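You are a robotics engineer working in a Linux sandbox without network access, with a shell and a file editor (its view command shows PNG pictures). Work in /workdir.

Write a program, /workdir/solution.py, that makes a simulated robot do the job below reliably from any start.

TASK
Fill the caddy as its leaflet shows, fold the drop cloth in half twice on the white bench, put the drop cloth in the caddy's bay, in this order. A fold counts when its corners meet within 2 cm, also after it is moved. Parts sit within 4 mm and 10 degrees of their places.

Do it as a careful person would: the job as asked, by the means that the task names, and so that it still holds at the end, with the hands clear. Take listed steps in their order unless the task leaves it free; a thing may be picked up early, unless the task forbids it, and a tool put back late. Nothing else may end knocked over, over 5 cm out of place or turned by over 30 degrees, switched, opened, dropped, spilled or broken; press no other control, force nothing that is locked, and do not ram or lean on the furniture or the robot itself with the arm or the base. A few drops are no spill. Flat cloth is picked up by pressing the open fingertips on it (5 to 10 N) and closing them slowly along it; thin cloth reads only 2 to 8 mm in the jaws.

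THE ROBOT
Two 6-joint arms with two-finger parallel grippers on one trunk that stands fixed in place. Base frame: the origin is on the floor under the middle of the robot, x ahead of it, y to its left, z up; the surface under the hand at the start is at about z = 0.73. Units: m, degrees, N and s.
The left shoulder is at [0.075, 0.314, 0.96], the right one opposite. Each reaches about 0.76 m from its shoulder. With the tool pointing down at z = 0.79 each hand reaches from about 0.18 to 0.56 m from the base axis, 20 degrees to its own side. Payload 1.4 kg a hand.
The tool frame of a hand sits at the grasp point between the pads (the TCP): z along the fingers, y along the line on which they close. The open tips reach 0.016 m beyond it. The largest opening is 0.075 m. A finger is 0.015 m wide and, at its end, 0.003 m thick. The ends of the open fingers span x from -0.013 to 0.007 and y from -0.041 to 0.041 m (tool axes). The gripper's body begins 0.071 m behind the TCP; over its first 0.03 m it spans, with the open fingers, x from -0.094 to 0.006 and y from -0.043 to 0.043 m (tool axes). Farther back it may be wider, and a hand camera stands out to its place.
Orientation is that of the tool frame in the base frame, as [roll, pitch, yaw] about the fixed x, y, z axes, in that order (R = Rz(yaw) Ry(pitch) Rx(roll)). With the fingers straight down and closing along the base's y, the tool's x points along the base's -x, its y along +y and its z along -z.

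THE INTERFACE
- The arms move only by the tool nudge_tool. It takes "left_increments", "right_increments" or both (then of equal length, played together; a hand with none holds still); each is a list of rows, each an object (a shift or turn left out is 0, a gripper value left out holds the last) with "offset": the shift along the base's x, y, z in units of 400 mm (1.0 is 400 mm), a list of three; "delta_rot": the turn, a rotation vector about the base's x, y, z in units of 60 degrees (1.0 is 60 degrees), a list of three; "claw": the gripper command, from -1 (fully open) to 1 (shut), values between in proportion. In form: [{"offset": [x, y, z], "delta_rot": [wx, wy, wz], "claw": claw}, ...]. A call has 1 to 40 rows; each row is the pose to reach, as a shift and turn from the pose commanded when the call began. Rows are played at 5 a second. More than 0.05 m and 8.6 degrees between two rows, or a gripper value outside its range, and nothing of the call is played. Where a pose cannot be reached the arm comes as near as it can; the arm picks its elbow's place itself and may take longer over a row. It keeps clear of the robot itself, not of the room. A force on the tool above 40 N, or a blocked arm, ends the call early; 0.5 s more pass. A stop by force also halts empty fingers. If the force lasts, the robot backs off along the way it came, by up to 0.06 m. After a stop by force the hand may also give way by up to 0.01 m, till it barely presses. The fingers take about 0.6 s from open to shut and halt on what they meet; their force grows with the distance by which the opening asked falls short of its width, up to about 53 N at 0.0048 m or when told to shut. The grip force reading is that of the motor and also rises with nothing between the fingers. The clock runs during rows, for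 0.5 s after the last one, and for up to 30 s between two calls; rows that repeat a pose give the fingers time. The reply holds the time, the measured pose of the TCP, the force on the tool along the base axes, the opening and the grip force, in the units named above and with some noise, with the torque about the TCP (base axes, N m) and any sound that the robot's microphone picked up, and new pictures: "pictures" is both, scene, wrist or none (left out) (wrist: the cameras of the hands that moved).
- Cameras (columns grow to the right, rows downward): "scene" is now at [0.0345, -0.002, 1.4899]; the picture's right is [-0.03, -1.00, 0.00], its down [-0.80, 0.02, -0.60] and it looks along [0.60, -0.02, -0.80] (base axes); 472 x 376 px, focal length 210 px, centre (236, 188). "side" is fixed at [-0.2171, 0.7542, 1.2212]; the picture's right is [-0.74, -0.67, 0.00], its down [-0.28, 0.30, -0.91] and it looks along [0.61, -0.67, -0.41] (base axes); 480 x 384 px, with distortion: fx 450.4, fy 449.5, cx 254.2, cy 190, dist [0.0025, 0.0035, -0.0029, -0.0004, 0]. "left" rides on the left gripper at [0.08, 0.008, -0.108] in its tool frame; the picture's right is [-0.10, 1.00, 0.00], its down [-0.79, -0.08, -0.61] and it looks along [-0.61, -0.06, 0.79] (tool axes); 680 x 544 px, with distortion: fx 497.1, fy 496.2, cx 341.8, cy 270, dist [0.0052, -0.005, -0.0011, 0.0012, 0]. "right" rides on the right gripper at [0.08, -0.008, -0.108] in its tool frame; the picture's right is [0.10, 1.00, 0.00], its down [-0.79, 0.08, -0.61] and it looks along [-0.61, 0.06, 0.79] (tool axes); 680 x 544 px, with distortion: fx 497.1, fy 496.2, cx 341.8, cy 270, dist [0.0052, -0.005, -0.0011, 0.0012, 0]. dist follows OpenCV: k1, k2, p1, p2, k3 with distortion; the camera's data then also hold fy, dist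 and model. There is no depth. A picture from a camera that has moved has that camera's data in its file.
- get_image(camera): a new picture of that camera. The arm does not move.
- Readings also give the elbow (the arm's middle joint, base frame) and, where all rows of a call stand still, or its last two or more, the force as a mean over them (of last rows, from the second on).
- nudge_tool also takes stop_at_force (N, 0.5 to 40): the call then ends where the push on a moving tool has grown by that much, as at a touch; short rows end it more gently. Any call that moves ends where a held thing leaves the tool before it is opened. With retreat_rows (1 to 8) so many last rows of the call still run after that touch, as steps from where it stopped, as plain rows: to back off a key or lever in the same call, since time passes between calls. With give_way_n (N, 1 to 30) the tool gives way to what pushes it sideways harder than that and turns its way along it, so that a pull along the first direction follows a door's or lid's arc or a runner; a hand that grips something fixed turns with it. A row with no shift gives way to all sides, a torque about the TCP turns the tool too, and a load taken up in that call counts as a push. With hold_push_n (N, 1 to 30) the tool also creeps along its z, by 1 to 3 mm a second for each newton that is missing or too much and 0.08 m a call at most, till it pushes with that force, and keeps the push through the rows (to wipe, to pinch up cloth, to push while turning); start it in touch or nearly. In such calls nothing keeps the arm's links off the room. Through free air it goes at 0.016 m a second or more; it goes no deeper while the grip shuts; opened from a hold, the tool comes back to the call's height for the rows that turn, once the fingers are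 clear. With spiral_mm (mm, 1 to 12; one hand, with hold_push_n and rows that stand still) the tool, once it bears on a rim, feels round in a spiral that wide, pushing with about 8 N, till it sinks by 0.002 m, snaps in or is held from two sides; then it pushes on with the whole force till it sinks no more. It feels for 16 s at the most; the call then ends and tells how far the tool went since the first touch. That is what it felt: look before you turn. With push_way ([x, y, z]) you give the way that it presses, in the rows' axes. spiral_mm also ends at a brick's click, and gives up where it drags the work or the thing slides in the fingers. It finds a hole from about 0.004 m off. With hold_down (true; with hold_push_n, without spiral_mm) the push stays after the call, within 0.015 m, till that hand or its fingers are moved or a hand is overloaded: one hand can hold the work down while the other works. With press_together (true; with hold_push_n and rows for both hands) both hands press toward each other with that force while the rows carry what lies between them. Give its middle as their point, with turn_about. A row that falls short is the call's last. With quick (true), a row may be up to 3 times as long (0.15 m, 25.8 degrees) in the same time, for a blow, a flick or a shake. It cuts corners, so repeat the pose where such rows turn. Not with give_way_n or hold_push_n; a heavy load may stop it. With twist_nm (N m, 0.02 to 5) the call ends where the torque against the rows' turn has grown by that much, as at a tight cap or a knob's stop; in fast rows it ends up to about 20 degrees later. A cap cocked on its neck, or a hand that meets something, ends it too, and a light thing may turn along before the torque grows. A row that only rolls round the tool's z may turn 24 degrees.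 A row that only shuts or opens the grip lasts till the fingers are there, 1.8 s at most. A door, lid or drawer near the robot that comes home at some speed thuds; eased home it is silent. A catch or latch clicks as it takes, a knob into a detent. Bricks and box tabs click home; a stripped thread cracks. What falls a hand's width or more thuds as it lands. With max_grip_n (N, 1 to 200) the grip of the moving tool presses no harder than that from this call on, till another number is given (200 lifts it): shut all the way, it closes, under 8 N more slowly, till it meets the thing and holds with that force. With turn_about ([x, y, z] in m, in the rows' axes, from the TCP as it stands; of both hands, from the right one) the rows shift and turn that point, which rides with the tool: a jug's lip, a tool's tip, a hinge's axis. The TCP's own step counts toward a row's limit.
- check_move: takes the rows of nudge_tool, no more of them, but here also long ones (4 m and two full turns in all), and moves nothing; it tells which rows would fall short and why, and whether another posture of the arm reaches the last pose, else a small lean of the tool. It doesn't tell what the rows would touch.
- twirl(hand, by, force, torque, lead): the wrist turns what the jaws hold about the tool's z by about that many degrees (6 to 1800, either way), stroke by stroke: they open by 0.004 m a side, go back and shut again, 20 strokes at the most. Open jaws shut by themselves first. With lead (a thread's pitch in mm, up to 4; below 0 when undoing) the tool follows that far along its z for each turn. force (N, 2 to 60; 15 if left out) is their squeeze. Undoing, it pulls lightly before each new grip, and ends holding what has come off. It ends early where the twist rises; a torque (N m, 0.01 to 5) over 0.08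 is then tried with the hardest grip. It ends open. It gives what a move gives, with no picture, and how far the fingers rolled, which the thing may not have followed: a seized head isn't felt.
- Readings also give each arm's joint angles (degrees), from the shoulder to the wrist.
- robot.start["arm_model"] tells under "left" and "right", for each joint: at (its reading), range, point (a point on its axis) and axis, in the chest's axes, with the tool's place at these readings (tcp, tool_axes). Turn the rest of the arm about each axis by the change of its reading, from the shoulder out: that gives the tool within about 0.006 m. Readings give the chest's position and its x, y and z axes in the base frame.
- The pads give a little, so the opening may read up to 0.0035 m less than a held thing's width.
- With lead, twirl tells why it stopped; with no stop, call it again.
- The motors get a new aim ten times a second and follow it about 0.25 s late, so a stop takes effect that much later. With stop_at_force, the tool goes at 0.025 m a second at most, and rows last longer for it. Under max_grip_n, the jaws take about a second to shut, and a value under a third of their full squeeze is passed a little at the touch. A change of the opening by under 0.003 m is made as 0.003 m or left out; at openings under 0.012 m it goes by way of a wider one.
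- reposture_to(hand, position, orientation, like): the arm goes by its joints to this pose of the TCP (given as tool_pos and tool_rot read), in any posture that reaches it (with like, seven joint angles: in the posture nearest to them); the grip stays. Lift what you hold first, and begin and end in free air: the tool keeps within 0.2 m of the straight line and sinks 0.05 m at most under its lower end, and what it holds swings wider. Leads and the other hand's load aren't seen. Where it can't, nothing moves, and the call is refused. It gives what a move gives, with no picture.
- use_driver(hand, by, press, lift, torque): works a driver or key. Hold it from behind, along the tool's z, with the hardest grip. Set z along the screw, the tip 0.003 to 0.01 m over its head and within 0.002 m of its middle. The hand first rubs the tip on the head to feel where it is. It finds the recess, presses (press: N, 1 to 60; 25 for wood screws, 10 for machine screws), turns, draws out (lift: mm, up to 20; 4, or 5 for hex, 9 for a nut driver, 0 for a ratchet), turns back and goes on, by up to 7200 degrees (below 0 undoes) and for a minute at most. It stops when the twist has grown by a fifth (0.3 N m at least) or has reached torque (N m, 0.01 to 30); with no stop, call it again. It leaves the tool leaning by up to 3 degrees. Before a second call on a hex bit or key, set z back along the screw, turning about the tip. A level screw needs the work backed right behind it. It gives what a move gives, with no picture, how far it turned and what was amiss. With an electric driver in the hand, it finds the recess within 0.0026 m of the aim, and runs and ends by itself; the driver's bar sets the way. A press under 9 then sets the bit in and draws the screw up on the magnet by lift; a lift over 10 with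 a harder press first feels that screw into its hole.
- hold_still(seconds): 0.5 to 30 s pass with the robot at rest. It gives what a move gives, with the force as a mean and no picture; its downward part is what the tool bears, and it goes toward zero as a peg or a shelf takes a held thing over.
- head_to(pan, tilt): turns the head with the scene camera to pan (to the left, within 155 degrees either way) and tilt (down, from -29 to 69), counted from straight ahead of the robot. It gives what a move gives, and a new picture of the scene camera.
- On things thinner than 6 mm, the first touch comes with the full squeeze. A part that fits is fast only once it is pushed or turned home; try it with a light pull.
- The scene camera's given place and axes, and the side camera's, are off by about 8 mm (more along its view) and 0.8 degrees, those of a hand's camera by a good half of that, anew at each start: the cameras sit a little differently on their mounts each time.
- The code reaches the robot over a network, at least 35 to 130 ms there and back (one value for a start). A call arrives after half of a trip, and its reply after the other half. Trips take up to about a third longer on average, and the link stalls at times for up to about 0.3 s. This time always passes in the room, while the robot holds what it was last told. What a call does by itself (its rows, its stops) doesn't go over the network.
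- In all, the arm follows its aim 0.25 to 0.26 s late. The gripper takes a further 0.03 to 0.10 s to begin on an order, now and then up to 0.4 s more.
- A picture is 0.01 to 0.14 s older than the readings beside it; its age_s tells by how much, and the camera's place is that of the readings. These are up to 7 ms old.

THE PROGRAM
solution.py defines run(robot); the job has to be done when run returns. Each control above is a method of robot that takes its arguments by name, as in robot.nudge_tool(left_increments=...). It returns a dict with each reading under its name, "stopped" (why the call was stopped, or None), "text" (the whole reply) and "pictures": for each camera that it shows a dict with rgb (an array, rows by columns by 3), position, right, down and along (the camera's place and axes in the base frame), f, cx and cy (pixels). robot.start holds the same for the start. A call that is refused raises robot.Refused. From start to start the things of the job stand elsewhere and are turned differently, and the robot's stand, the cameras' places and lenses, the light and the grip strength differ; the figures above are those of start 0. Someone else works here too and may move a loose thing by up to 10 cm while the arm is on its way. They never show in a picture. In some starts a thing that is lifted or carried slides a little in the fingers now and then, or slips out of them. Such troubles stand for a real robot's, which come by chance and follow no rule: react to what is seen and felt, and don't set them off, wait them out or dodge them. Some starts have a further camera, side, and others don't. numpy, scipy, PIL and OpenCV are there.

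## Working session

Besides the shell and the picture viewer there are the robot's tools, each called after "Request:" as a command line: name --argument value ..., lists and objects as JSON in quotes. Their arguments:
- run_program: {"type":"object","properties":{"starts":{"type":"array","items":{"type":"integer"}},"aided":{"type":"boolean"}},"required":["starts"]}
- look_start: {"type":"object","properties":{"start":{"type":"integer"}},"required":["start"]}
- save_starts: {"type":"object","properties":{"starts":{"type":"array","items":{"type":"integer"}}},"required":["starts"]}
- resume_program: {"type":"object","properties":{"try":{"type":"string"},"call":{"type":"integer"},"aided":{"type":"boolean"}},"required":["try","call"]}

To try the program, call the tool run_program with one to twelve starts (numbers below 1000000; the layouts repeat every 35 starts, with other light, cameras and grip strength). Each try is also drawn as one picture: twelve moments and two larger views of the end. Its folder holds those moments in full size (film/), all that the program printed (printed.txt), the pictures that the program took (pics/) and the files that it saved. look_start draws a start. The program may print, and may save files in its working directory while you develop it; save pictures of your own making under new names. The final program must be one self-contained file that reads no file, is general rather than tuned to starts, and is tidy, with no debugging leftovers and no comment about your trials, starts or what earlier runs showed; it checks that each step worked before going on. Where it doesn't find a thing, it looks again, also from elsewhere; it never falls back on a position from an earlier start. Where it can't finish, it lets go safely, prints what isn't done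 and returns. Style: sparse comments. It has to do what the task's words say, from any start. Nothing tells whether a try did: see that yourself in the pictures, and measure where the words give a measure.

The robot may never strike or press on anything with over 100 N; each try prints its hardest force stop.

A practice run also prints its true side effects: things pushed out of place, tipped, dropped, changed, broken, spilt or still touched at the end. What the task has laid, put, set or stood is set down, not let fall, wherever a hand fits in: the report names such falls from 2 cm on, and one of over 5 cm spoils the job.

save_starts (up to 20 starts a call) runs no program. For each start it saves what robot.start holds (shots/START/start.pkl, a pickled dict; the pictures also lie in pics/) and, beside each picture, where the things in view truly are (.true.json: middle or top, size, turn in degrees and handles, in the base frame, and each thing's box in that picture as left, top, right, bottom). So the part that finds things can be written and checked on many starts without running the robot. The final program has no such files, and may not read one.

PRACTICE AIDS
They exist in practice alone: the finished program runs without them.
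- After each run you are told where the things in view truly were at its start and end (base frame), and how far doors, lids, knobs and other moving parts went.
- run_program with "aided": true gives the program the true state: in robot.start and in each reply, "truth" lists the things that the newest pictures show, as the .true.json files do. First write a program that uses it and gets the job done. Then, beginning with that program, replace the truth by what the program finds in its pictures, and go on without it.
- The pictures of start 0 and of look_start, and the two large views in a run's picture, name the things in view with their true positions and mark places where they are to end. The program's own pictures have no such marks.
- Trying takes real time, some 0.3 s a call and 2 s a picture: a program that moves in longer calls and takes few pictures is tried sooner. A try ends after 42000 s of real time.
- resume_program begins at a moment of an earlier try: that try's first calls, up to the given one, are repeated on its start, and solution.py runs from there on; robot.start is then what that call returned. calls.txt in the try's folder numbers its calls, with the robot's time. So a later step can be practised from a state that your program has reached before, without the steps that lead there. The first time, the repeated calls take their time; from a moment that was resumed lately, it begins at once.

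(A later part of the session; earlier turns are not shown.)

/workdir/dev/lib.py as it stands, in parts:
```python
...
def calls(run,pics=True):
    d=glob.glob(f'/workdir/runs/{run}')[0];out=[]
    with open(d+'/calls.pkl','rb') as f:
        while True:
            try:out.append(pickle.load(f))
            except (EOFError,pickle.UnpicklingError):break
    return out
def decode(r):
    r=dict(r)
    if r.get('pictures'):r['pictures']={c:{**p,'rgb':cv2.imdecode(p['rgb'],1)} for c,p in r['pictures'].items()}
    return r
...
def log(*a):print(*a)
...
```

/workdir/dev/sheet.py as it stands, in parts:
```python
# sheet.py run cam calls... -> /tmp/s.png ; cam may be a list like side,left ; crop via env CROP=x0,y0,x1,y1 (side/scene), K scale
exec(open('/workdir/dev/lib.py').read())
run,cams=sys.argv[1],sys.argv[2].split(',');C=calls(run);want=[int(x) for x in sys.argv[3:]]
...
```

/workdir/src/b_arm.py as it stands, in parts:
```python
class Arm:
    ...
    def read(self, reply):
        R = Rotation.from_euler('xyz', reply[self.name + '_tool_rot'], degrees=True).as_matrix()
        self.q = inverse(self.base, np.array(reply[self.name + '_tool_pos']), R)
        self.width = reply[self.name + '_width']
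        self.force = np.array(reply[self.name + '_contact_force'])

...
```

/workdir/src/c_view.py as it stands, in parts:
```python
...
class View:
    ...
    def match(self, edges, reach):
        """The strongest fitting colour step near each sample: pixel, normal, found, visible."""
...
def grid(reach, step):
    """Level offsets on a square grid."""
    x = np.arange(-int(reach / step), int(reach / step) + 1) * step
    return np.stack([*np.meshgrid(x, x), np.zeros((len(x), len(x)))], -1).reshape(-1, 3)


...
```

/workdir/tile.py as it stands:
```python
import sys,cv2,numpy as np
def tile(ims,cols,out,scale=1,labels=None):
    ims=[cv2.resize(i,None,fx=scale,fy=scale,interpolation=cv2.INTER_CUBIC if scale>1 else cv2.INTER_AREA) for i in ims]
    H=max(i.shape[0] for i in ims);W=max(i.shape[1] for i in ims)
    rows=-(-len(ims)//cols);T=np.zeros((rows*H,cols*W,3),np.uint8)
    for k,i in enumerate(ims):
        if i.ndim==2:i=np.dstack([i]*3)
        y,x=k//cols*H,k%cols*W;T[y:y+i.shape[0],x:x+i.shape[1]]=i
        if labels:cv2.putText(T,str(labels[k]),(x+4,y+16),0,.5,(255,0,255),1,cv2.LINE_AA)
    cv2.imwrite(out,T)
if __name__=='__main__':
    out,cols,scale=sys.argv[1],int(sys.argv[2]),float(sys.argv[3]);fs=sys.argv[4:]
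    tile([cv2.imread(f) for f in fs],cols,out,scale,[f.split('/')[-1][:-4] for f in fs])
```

Request:
run_program --starts '[1,2,3,6,9,12,13,16]' --aided true

```text
start 1: the program ran to its end; ended at 49 s after 23 calls; force stops 0; side effects: none; picture: runs/008_start1/film.png
truly, at the start (base frame, m): paint caddy middle [0.388, -0.405, 0.748], turned -81.0 degrees; red paint pot middle [0.282, 0.275, 0.764], turned -7.0 degrees; yellow paint pot middle [0.55, 0.272, 0.745], turned 87.0 degrees; green paint pot middle [0.23, 0.196, 0.764], turned 110.0 degrees; blue paint pot middle [0.359, 0.35, 0.752], turned -53.0 degrees; black paint pot middle [0.302, 0.342, 0.752], turned 129.0 degrees; stencil brush middle [0.475, 0.298, 0.791], turned -90.0 degrees; stencil brush middle [0.475, 0.246, 0.791], turned -90.0 degrees; stencil brush middle [0.475, 0.194, 0.791], turned -90.0 degrees; drop cloth middle [0.395, -0.02, 0.731], its own corners [[0.195, 0.127, 0.731], [0.197, -0.168, 0.731], [0.593, -0.166, 0.731], [0.593, 0.125, 0.731]], 99% lying open; white bench top [0.495, -0.27, 0.73], turned -90.0 degrees; caddy's bay top [0.442, -0.397, 0.736], turned -81.0 degrees; brown project board middle [0.37, 0.245, 0.745], turned -90.0 degrees; paint caddy leaflet middle [0.714, -0.039, 0.863], turned -90.0 degrees
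truly, at the end (base frame, m): paint caddy middle [0.388, -0.405, 0.748], turned -81.0 degrees; red paint pot middle [0.282, 0.275, 0.764], turned -7.0 degrees; yellow paint pot middle [0.55, 0.272, 0.745], turned 87.0 degrees; green paint pot middle [0.23, 0.196, 0.764], turned 110.0 degrees; blue paint pot middle [0.359, 0.35, 0.752], turned -53.0 degrees; black paint pot middle [0.302, 0.342, 0.752], turned 129.0 degrees; stencil brush middle [0.475, 0.298, 0.791], turned -90.0 degrees; stencil brush middle [0.475, 0.246, 0.791], turned -90.0 degrees; stencil brush middle [0.475, 0.194, 0.791], turned -90.0 degrees; drop cloth middle [0.365, -0.012, 0.734], its own corners [[0.24, 0.104, 0.732], [0.299, -0.164, 0.731], [0.311, -0.159, 0.75], [0.306, 0.1, 0.734]], 48% lying open; white bench top [0.495, -0.27, 0.73], turned -90.0 degrees; caddy's bay top [0.442, -0.397, 0.736], turned -81.0 degrees

start 2: the program ran to its end; ended at 46 s after 23 calls; force stops 0; side effects: none; picture: runs/008_start2/film.png
truly, at the start (base frame, m): paint caddy middle [0.532, -0.352, 0.748], turned -73.0 degrees; red paint pot middle [0.638, 0.333, 0.745], turned 95.0 degrees; yellow paint pot middle [0.51, 0.31, 0.764], turned 71.0 degrees; green paint pot middle [0.354, 0.388, 0.745], turned 7.0 degrees; blue paint pot middle [0.295, 0.261, 0.752], turned -104.0 degrees; white paint pot middle [0.542, 0.205, 0.752], turned -159.0 degrees; black paint pot middle [0.552, 0.422, 0.752], turned 22.0 degrees; stencil brush middle [0.557, 0.351, 0.791], turned -84.0 degrees; stencil brush middle [0.563, 0.3, 0.791], turned -84.0 degrees; stencil brush middle [0.568, 0.248, 0.791], turned -84.0 degrees; drop cloth middle [0.445, 0.03, 0.731], its own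 corners [[0.245, 0.177, 0.731], [0.247, -0.118, 0.731], [0.643, -0.116, 0.731], [0.643, 0.175, 0.731]], 99% lying open; white bench top [0.545, -0.22, 0.73], turned -90.0 degrees; caddy's bay top [0.585, -0.336, 0.736], turned -73.0 degrees; brown project board middle [0.459, 0.288, 0.745], turned -84.0 degrees
truly, at the end (base frame, m): paint caddy middle [0.532, -0.352, 0.748], turned -73.0 degrees; red paint pot middle [0.638, 0.333, 0.745], turned 95.0 degrees; yellow paint pot middle [0.51, 0.31, 0.764], turned 71.0 degrees; green paint pot middle [0.354, 0.388, 0.745], turned 7.0 degrees; blue paint pot middle [0.295, 0.261, 0.752], turned -104.0 degrees; white paint pot middle [0.542, 0.205, 0.752], turned -159.0 degrees; black paint pot middle [0.552, 0.422, 0.752], turned 22.0 degrees; stencil brush middle [0.557, 0.351, 0.791], turned -84.0 degrees; stencil brush middle [0.563, 0.3, 0.791], turned -84.0 degrees; stencil brush middle [0.568, 0.248, 0.791], turned -84.0 degrees; drop cloth middle [0.366, 0.032, 0.732], its own corners [[0.266, 0.171, 0.731], [0.29, -0.12, 0.731], [0.324, -0.109, 0.752], [0.299, 0.154, 0.746]], 47% lying open; white bench top [0.545, -0.22, 0.73], turned -90.0 degrees; caddy's bay top [0.585, -0.336, 0.736], turned -73.0 degrees

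start 3: the program ran to its end; ended at 38 s after 22 calls; force stops 0; side effects: none; picture: runs/008_start3/film.png
truly, at the start (base frame, m): paint caddy middle [0.483, -0.323, 0.748], turned 82.0 degrees; red paint pot middle [0.518, 0.361, 0.752], turned 51.0 degrees; yellow paint pot middle [0.646, 0.196, 0.752], turned -145.0 degrees; green paint pot middle [0.62, 0.272, 0.752], turned 55.0 degrees; blue paint pot middle [0.488, 0.179, 0.764], turned -91.0 degrees; white paint pot middle [0.393, 0.356, 0.745], turned 176.0 degrees; black paint pot middle [0.305, 0.362, 0.752], turned -56.0 degrees; stencil brush middle [0.543, 0.273, 0.791], turned -94.0 degrees; stencil brush middle [0.539, 0.221, 0.791], turned -94.0 degrees; stencil brush middle [0.535, 0.169, 0.791], turned -94.0 degrees; drop cloth middle [0.495, -0.02, 0.731], its own corners [[0.295, 0.127, 0.731], [0.297, -0.168, 0.731], [0.693, -0.166, 0.731], [0.693, 0.125, 0.731]], 99% lying open; white bench top [0.595, -0.27, 0.73], turned -90.0 degrees; caddy's bay top [0.428, -0.316, 0.736], turned 82.0 degrees; brown project board middle [0.434, 0.229, 0.745], turned -94.0 degrees
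truly, at the end (base frame, m): paint caddy middle [0.483, -0.323, 0.748], turned 82.0 degrees; red paint pot middle [0.518, 0.361, 0.752], turned 51.0 degrees; yellow paint pot middle [0.646, 0.196, 0.752], turned -145.0 degrees; green paint pot middle [0.62, 0.272, 0.752], turned 55.0 degrees; blue paint pot middle [0.488, 0.179, 0.764], turned -91.0 degrees; white paint pot middle [0.393, 0.356, 0.745], turned 176.0 degrees; black paint pot middle [0.305, 0.362, 0.752], turned -56.0 degrees; stencil brush middle [0.543, 0.273, 0.791], turned -94.0 degrees; stencil brush middle [0.539, 0.221, 0.791], turned -94.0 degrees; stencil brush middle [0.535, 0.169, 0.791], turned -94.0 degrees; drop cloth middle [0.503, -0.025, 0.731], its own corners [[0.31, 0.131, 0.731], [0.301, -0.166, 0.731], [0.692, -0.176, 0.731], [0.706, 0.113, 0.731]], 100% lying open; white bench top [0.595, -0.27, 0.73], turned -90.0 degrees; caddy's bay top [0.428, -0.316, 0.736], turned 82.0 degrees; brown project board middle [0.434, 0.229, 0.745], turned -94.0 degrees; paint caddy leaflet middle [0.819, 0.039, 0.863], turned -90.0 degrees; tile collage leaflet middle [0.664, 0.03, 0.508], turned -90.0 degrees

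start 6: the program ran to its end; ended at 49 s after 23 calls; force stops 0; side effects: none; picture: runs/008_start6/film.png
truly, at the start (base frame, m): paint caddy middle [0.516, -0.459, 0.748], turned -179.0 degrees; red paint pot middle [0.415, 0.311, 0.764], turned 32.0 degrees; yellow paint pot middle [0.267, 0.342, 0.752], turned 85.0 degrees; green paint pot middle [0.601, 0.346, 0.752], turned 9.0 degrees; blue paint pot middle [0.332, 0.358, 0.752], turned 160.0 degrees; white paint pot middle [0.623, 0.158, 0.752], turned -1.0 degrees; black paint pot middle [0.503, 0.158, 0.752], turned -47.0 degrees; stencil brush middle [0.55, 0.302, 0.791], turned -90.0 degrees; stencil brush middle [0.55, 0.25, 0.791], turned -90.0 degrees; stencil brush middle [0.55, 0.198, 0.791], turned -90.0 degrees; drop cloth middle [0.495, -0.02, 0.731], its own corners [[0.295, 0.127, 0.731], [0.297, -0.168, 0.731], [0.693, -0.166, 0.731], [0.693, 0.125, 0.731]], 99% lying open; white bench top [0.595, -0.27, 0.73], turned -90.0 degrees; caddy's bay top [0.517, -0.514, 0.736], turned -179.0 degrees; brown project board middle [0.445, 0.25, 0.745], turned -90.0 degrees
truly, at the end (base frame, m): paint caddy middle [0.516, -0.459, 0.748], turned -179.0 degrees; red paint pot middle [0.415, 0.311, 0.764], turned 32.0 degrees; yellow paint pot middle [0.267, 0.342, 0.752], turned 85.0 degrees; green paint pot middle [0.601, 0.346, 0.752], turned 9.0 degrees; blue paint pot middle [0.332, 0.358, 0.752], turned 160.0 degrees; white paint pot middle [0.623, 0.158, 0.752], turned -1.0 degrees; black paint pot middle [0.503, 0.158, 0.752], turned -47.0 degrees; stencil brush middle [0.55, 0.302, 0.791], turned -90.0 degrees; stencil brush middle [0.55, 0.25, 0.791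], turned -90.0 degrees; stencil brush middle [0.55, 0.198, 0.791], turned -90.0 degrees; drop cloth middle [0.417, 0.019, 0.735], its own corners [[0.299, 0.143, 0.731], [0.308, -0.153, 0.731], [0.556, 0.027, 0.731], [0.342, 0.109, 0.754]], 54% lying open; white bench top [0.595, -0.27, 0.73], turned -90.0 degrees; caddy's bay top [0.517, -0.514, 0.736], turned -179.0 degrees

start 9: the program ran to its end; ended at 45 s after 23 calls; force stops 0; side effects: none; picture: runs/008_start9/film.png
truly, at the start (base frame, m): paint caddy middle [0.49, -0.295, 0.748], turned -86.0 degrees; red paint pot middle [0.347, 0.365, 0.752], turned 75.0 degrees; yellow paint pot middle [0.593, 0.386, 0.752], turned -2.0 degrees; green paint pot middle [0.468, 0.301, 0.764], turned -62.0 degrees; blue paint pot middle [0.326, 0.205, 0.764], turned -33.0 degrees; white paint pot middle [0.629, 0.299, 0.752], turned -100.0 degrees; black paint pot middle [0.463, 0.361, 0.752], turned 148.0 degrees; stencil brush middle [0.55, 0.302, 0.791], turned -90.0 degrees; stencil brush middle [0.55, 0.25, 0.791], turned -90.0 degrees; stencil brush middle [0.55, 0.198, 0.791], turned -90.0 degrees; drop cloth middle [0.462, -0.002, 0.731], its own corners [[0.263, 0.145, 0.731], [0.264, -0.15, 0.731], [0.66, -0.148, 0.731], [0.66, 0.142, 0.731]], 99% lying open; white bench top [0.595, -0.27, 0.73], turned -90.0 degrees; caddy's bay top [0.544, -0.291, 0.736], turned -86.0 degrees; brown project board middle [0.445, 0.25, 0.745], turned -90.0 degrees
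truly, at the end (base frame, m): paint caddy middle [0.489, -0.295, 0.748], turned -86.0 degrees; red paint pot middle [0.347, 0.365, 0.752], turned 75.0 degrees; yellow paint pot middle [0.593, 0.386, 0.752], turned -2.0 degrees; green paint pot middle [0.468, 0.301, 0.764], turned -62.0 degrees; blue paint pot middle [0.326, 0.205, 0.764], turned -33.0 degrees; white paint pot middle [0.629, 0.299, 0.752], turned -100.0 degrees; black paint pot middle [0.463, 0.361, 0.752], turned 148.0 degrees; stencil brush middle [0.55, 0.302, 0.791], turned -90.0 degrees; stencil brush middle [0.55, 0.25, 0.791], turned -90.0 degrees; stencil brush middle [0.55, 0.198, 0.791], turned -90.0 degrees; drop cloth middle [0.346, -0.007, 0.732], its own corners [[0.263, 0.142, 0.731], [0.259, -0.155, 0.731], [0.317, -0.141, 0.734], [0.317, 0.131, 0.743]], 47% lying open; white bench top [0.595, -0.27, 0.73], turned -90.0 degrees; caddy's bay top [0.544, -0.292, 0.736], turned -86.0 degrees

start 12: the program ran to its end; ended at 44 s after 23 calls; force stops 0; side effects: none; picture: runs/008_start12/film.png
truly, at the start (base frame, m): paint caddy middle [0.463, -0.342, 0.748], turned -95.0 degrees; red paint pot middle [0.3, 0.4, 0.752], turned 131.0 degrees; yellow paint pot middle [0.246, 0.281, 0.764], turned 99.0 degrees; green paint pot middle [0.268, 0.222, 0.764], turned -112.0 degrees; blue paint pot middle [0.575, 0.367, 0.752], turned 54.0 degrees; white paint pot middle [0.485, 0.413, 0.752], turned -81.0 degrees; black paint pot middle [0.553, 0.236, 0.752], turned -104.0 degrees; stencil brush middle [0.487, 0.341, 0.791], turned -87.0 degrees; stencil brush middle [0.49, 0.289, 0.791], turned -87.0 degrees; stencil brush middle [0.493, 0.237, 0.791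], turned -87.0 degrees; drop cloth middle [0.445, 0.03, 0.731], its own corners [[0.245, 0.177, 0.731], [0.247, -0.118, 0.731], [0.643, -0.116, 0.731], [0.643, 0.175, 0.731]], 99% lying open; white bench top [0.545, -0.22, 0.73], turned -90.0 degrees; caddy's bay top [0.518, -0.347, 0.736], turned -95.0 degrees; brown project board middle [0.385, 0.283, 0.745], turned -87.0 degrees
truly, at the end (base frame, m): paint caddy middle [0.463, -0.342, 0.748], turned -95.0 degrees; red paint pot middle [0.3, 0.4, 0.752], turned 131.0 degrees; yellow paint pot middle [0.246, 0.281, 0.764], turned 99.0 degrees; green paint pot middle [0.268, 0.222, 0.764], turned -112.0 degrees; blue paint pot middle [0.575, 0.367, 0.752], turned 54.0 degrees; white paint pot middle [0.485, 0.413, 0.752], turned -81.0 degrees; black paint pot middle [0.553, 0.236, 0.752], turned -104.0 degrees; stencil brush middle [0.487, 0.341, 0.791], turned -87.0 degrees; stencil brush middle [0.49, 0.289, 0.791], turned -87.0 degrees; stencil brush middle [0.493, 0.237, 0.791], turned -87.0 degrees; drop cloth middle [0.355, 0.056, 0.735], its own corners [[0.237, 0.174, 0.731], [0.262, -0.119, 0.731], [0.498, 0.077, 0.731], [0.271, 0.148, 0.761]], 53% lying open; white bench top [0.545, -0.22, 0.73], turned -90.0 degrees; caddy's bay top [0.518, -0.347, 0.736], turned -95.0 degrees

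start 13: the program ran to its end; ended at 47 s after 23 calls; force stops 0; side effects: none; picture: runs/008_start13/film.png
truly, at the start (base frame, m): paint caddy middle [0.467, -0.285, 0.748], turned -172.0 degrees; red paint pot middle [0.314, 0.478, 0.752], turned 119.0 degrees; yellow paint pot middle [0.387, 0.371, 0.764], turned -169.0 degrees; green paint pot middle [0.574, 0.453, 0.752], turned -55.0 degrees; blue paint pot middle [0.566, 0.374, 0.752], turned -176.0 degrees; white paint pot middle [0.475, 0.53, 0.752], turned -91.0 degrees; black paint pot middle [0.427, 0.317, 0.764], turned -116.0 degrees; stencil brush middle [0.486, 0.424, 0.791], turned -94.0 degrees; stencil brush middle [0.483, 0.372, 0.791], turned -94.0 degrees; stencil brush middle [0.479, 0.32, 0.791], turned -94.0 degrees; drop cloth middle [0.445, 0.13, 0.731], its own corners [[0.245, 0.277, 0.731], [0.247, -0.018, 0.731], [0.643, -0.016, 0.731], [0.643, 0.275, 0.731]], 99% lying open; white bench top [0.545, -0.12, 0.73], turned -90.0 degrees; caddy's bay top [0.474, -0.34, 0.736], turned -172.0 degrees; brown project board middle [0.378, 0.38, 0.745], turned -94.0 degrees
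truly, at the end (base frame, m): paint caddy middle [0.467, -0.285, 0.748], turned -172.0 degrees; red paint pot middle [0.314, 0.478, 0.752], turned 119.0 degrees; yellow paint pot middle [0.387, 0.371, 0.764], turned -169.0 degrees; green paint pot middle [0.574, 0.453, 0.752], turned -55.0 degrees; blue paint pot middle [0.566, 0.374, 0.752], turned -176.0 degrees; white paint pot middle [0.475, 0.53, 0.752], turned -91.0 degrees; black paint pot middle [0.427, 0.317, 0.764], turned -116.0 degrees; stencil brush middle [0.486, 0.424, 0.791], turned -94.0 degrees; stencil brush middle [0.483, 0.372, 0.791], turned -94.0 degrees; stencil brush middle [0.479, 0.32, 0.791], turned -94.0 degrees; drop cloth middle [0.43, 0.132, 0.731], its own corners [[0.236, 0.281, 0.731], [0.23, -0.014, 0.731], [0.623, -0.018, 0.731], [0.628, 0.272, 0.731]], 100% lying open; white bench top [0.545, -0.12, 0.73], turned -90.0 degrees; caddy's bay top [0.474, -0.34, 0.736], turned -172.0 degrees; brown project board middle [0.378, 0.38, 0.745], turned -94.0 degrees

start 16: the program ran to its end; ended at 76 s after 44 calls; force stops 0; side effects: none; picture: runs/008_start16/film.png
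truly, at the start (base frame, m): paint caddy middle [0.483, -0.393, 0.748], turned 79.0 degrees; red paint pot middle [0.581, 0.352, 0.752], turned 19.0 degrees; yellow paint pot middle [0.272, 0.334, 0.752], turned 32.0 degrees; green paint pot middle [0.412, 0.368, 0.752], turned 144.0 degrees; blue paint pot middle [0.596, 0.193, 0.752], turned -18.0 degrees; white paint pot middle [0.401, 0.254, 0.764], turned 37.0 degrees; black paint pot middle [0.237, 0.202, 0.764], turned -17.0 degrees; stencil brush middle [0.474, 0.279, 0.791], turned -95.0 degrees; stencil brush middle [0.47, 0.227, 0.791], turned -95.0 degrees; stencil brush middle [0.466, 0.176, 0.791], turned -95.0 degrees; drop cloth middle [0.445, -0.02, 0.731], its own corners [[0.245, 0.127, 0.731], [0.247, -0.168, 0.731], [0.643, -0.166, 0.731], [0.643, 0.125, 0.731]], 99% lying open; white bench top [0.545, -0.27, 0.73], turned -90.0 degrees; caddy's bay top [0.429, -0.383, 0.736], turned 79.0 degrees; brown project board middle [0.365, 0.236, 0.745], turned -95.0 degrees
truly, at the end (base frame, m): paint caddy middle [0.483, -0.393, 0.748], turned 79.0 degrees; red paint pot middle [0.643, 0.37, 0.752], turned 41.0 degrees; yellow paint pot middle [0.272, 0.334, 0.752], turned 32.0 degrees; green paint pot middle [0.412, 0.368, 0.752], turned 144.0 degrees; blue paint pot middle [0.596, 0.193, 0.752], turned -18.0 degrees; white paint pot middle [0.401, 0.254, 0.764], turned 37.0 degrees; black paint pot middle [0.237, 0.202, 0.764], turned -17.0 degrees; stencil brush middle [0.474, 0.279, 0.791], turned -95.0 degrees; stencil brush middle [0.47, 0.227, 0.791], turned -95.0 degrees; stencil brush middle [0.466, 0.176, 0.791], turned -95.0 degrees; drop cloth middle [0.348, -0.014, 0.732],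 its own corners [[0.246, 0.114, 0.731], [0.285, -0.172, 0.731], [0.309, -0.156, 0.745], [0.246, 0.09, 0.745]], 47% lying open; white bench top [0.545, -0.27, 0.73], turned -90.0 degrees; caddy's bay top [0.429, -0.383, 0.736], turned 79.0 degrees; brown project board middle [0.365, 0.236, 0.745], turned -95.0 degrees; paint caddy leaflet middle [0.765, 0.046, 0.863], turned -85.0 degrees; tile collage leaflet middle [0.614, 0.03, 0.508], turned -90.0 degrees
```

```bash
cd /workdir; for s in 1 2 3 6 9 12 13 16; do echo == $s; grep -E "eased|drag |FOLD[12] [es]" runs/008_start$s/log.txt | cut -c1-150; done; head -32 runs/008_start13/log.txt | cut -c1-170 | head -12
```

```text
== 1
10 eased left p [0.5828 0.1121 0.7523] pitch 14.8 F [-9.2  3.5  1.4] w 0.0019 g 28.5 stop None
10 eased right p [ 0.5825 -0.1471  0.7485] pitch 16.9 F [-4.6 -1.7  3. ] w 0.0019 g 55.3 stop None
   drag 0.08665935129965185 [[0.097 0.005 0.   ]
   FOLD1 errors (0, 0.012, 0.025, 0, 30) [ 0.066 -0.004  0.002] (45, 0.018, 0.018, 110, 10) [0.012 0.005 0.019]
== 2
10 eased left p [0.6288 0.1613 0.7492] pitch 34.2 F [-9.5  3.5  4.6] w 0.0017 g 56.9 stop None
10 eased right p [ 0.6337 -0.099   0.7596] pitch 26.3 F [-8.  -3.4  2.6] w 0.0017 g 19.5 stop None
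   drag 0.03587787337340187 [[0.04  0.    0.001]
   FOLD1 errors (0, 0.012, 0.025, 90, 10) [ 0.033 -0.017  0.015] (30, 0.016, 0.02, 90, 30) [0.034 0.011 0.021]
== 3
10 eased left p [0.6866 0.1143 0.774 ] pitch 43.4 F [-1.1  1.   6.6] w 0.0000 g 0.8 stop None
10 eased right p [ 0.6697 -0.1487  0.7504] pitch 43.3 F [-8.  -3.8  2.4] w 0.0000 g 45.0 stop None
   drag 0 [[0.015 0.004 0.   ]
   FOLD1 errors (0, 0.01, 0.018, 60, 0) [ 0.396 -0.018  0.   ] (0, 0.012, 0.025, 90, 10) [ 0.391 -0.01   0.   ]
== 6
10 eased left p [0.6779 0.1061 0.7497] pitch 47.6 F [ 2.7 -0.3  1.8] w 0.0018 g 13.6 stop None
10 eased right p [ 0.6731 -0.1604  0.7479] pitch 35.9 F [ 4.5  0.  -1. ] w 0.0000 g 37.7 stop None
   drag 0 [[0.025 0.014 0.001]
   FOLD1 errors (0, 0.012, 0.02, 110, 0) [ 0.043 -0.034  0.023] (20, 0.014, 0.022, 90, 30) [0.248 0.18  0.   ]
== 9
10 eased left p [0.6406 0.126  0.7485] pitch 33.8 F [-4.5  1.4  3. ] w 0.0016 g 59.0 stop None
10 eased right p [ 0.6377 -0.1349  0.7501] pitch 39.7 F [4.2 0.  3.4] w 0.0016 g 59.1 stop None
   drag 0.025424272637601386 [[ 0.014 -0.008  0.   ]
   FOLD1 errors (15, 0.014, 0.022, 90, 20) [ 0.054 -0.011  0.012] (45, 0.024, 0.024, 90, 10) [0.058 0.014 0.003]
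== 12
10 eased left p [0.6347 0.1571 0.7505] pitch 24.4 F [ 9.7 -1.7 -0.3] w 0.0028 g 10.7 stop None
10 eased right p [ 0.6375 -0.1077  0.7507] pitch 36.1 F [9.9 1.1 1.2] w 0.0000 g 33.2 stop None
   drag 0.03209826172163055 [[ 0.012  0.001  0.001]
   FOLD1 errors (0, 0.012, 0.03, 100, 10) [ 0.034 -0.026  0.03 ] (45, 0.018, 0.018, 45, 0) [0.236 0.196 0.   ]
== 13
10 eased left p [0.6213 0.2742 0.7483] pitch 22.1 F [-3.1  2.3  3.4] w 0.0000 g 0.6 stop None
10 eased right p [ 0.6184 -0.0069  0.7455] pitch 45.9 F [-6.2 -2.4  1.2] w 0.0000 g 0.4 stop None
   drag 0.04465385737141958 [[ 0.002 -0.001  0.   ]
   FOLD1 errors (0, 0.012, 0.018, 0, 0) [ 0.392 -0.009  0.   ] (35, 0.016, 0.02, 110, 30) [ 0.393 -0.004  0.   ]
== 16
10 eased left p [0.6385 0.1244 0.751 ] pitch 27.8 F [-1.9  2.3  3.1] w 0.0022 g 8.4 stop None
10 eased right p [ 0.6434 -0.1328  0.7668] pitch 30.8 F [-3.4 -1.1  2.3] w 0.0017 g 54.8 stop None
   drag 0.02770770092550018 [[ 0.032 -0.004  0.   ]
   FOLD1 errors (20, 0.014, 0.02, 70, 10) [ 0.    -0.024  0.014] (0, 0.012, 0.025, 110, 40) [0.024 0.016 0.014]
30 eased right p [ 0.4127 -0.0455  0.8319] pitch 7.6 F [-2.9 -2.1 -0.1] w 0.0000 g 42.7 stop None
30 eased left p [0.4265 0.1094 0.7855] pitch 10.2 F [ 0.  -0.2  0.5] w 0.0000 g 42.2 stop None
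   FOLD2 spread 0.289 (45, 0.024, 0.024, 45, 10) (45, 0.022, 0.022, -45, 30)
   GAPS 0.007 1.7s [[[0, 22, -2], [0, 23, -2]], [[70, 15, 44], [59, 20, 36]]]
7 over left p [0.6226 0.2795 0.7489] pitch 22.3 F [ 2.2 -0.6  1.6] w 0.0243 g 0.1 stop None
7 over right p [ 0.6282 -0.0064  0.7519] pitch 45.9 F [ 0.  -0.1  0.3] w 0.0272 g 0.1 stop None
   goal [array([0.6232, 0.2794, 0.7469]), array([ 0.6325, -0.0032,  0.7457])] [np.float64(0.0241), np.float64(0.0269)]
8 pressed left p [0.6213 0.2806 0.746 ] pitch 22.0 F [5.9 0.  8.5] w 0.0243 g 0.2 stop None
8 pressed right p [ 0.6241 -0.0111  0.742 ] pitch 44.8 F [6.2 1.5 6.9] w 0.0272 g 0.0 stop None
9 closed left p [0.6205 0.2757 0.7461] pitch 21.9 F [0.4 0.9 8.3] w 0.0000 g 2.7 stop None
9 closed right p [ 0.6177 -0.0076  0.7421] pitch 45.6 F [9.4 1.7 6.7] w 0.0005 g 2.2 stop None
10 eased left p [0.6213 0.2742 0.7483] pitch 22.1 F [-3.1  2.3  3.4] w 0.0000 g 0.6 stop None
10 eased right p [ 0.6184 -0.0069  0.7455] pitch 45.9 F [-6.2 -2.4  1.2] w 0.0000 g 0.4 stop None
   CLOTH pinched 11 t 22 [[0.247, 0.276, 0.731], [0.249, -0.02, 0.731], [0.637, -0.013, 0.731], [0.636, 0.258, 0.731]] 0.739 0.99
   GAPS 0.006 2.7s [[[0, 22, -1], [0, 22, -1], [0, 22, -2]], [[75, 13, 43], [70, 15, 44], [70, 15, 44]]]
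```

```bash
cd /workdir; cat > dev/grid.py <<'E'
# grid.py runprefix cam tag1,tag2.. starts... : one row per start+cam; pictures at the calls whose log line has the tag
exec(open('/workdir/dev/lib.py').read())
import re
pre,cams,tags=sys.argv[1],sys.argv[2].split(','),sys.argv[3].split(',');W=int(os.environ.get('W',320));crop=[int(x) for x in os.environ.get('CROP','90,0,590,330').split(',')]
rows=[]
for s in sys.argv[4:]:
    C=calls(f'{pre}_start{s}');L=open(f'/workdir/runs/{pre}_start{s}/log.txt').read().split('\n')
    for cam in cams:
        row=[]
        for tag in tags:
            tag,*rest=tag.split(':');off=int(rest[0]) if rest else 0;k=int(rest[1]) if len(rest)>1 else 0
            ns=sorted({int(l.split()[0]) for l in L if re.match(r'\d+ '+tag,l)}|{int(l.split()[2]) for l in L if l.strip().startswith('CLOTH '+tag+' ')})
            im=np.zeros((10,10,3),np.uint8)
            if len(ns)>k:
                j=min(ns[k]+off,len(C)-1)
                while j>0 and cam not in (C[j][2].get('pictures') or {}): j-=1
                im=cv2.imdecode(C[j][2]['pictures'][cam]['rgb'],1)[...,::-1][crop[1]:crop[3],crop[0]:crop[2]]
                im=np.clip(im*(170/np.percentile(im,75)),0,255).astype(np.uint8)
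            im=cv2.resize(im,(W,W*(crop[3]-crop[1])//(crop[2]-crop[0])),interpolation=cv2.INTER_AREA).copy();cv2.putText(im,f'{s}{cam[0]} {tag}',(3,14),0,.45,(0,0,255),1);row.append(im)
        rows.append(np.hstack(row))
cv2.imwrite(os.environ.get('O','/tmp/s.png'),np.vstack(rows))
E
W=270 python dev/grid.py 008 left,right over,eased,dragged,arc\ 6,placed:1,FOLD1 1 2 16; W=400 O=/tmp/s2.png python dev/grid.py 008 left,right over,eased,dragged 3 13
```

```text
(no output)
```

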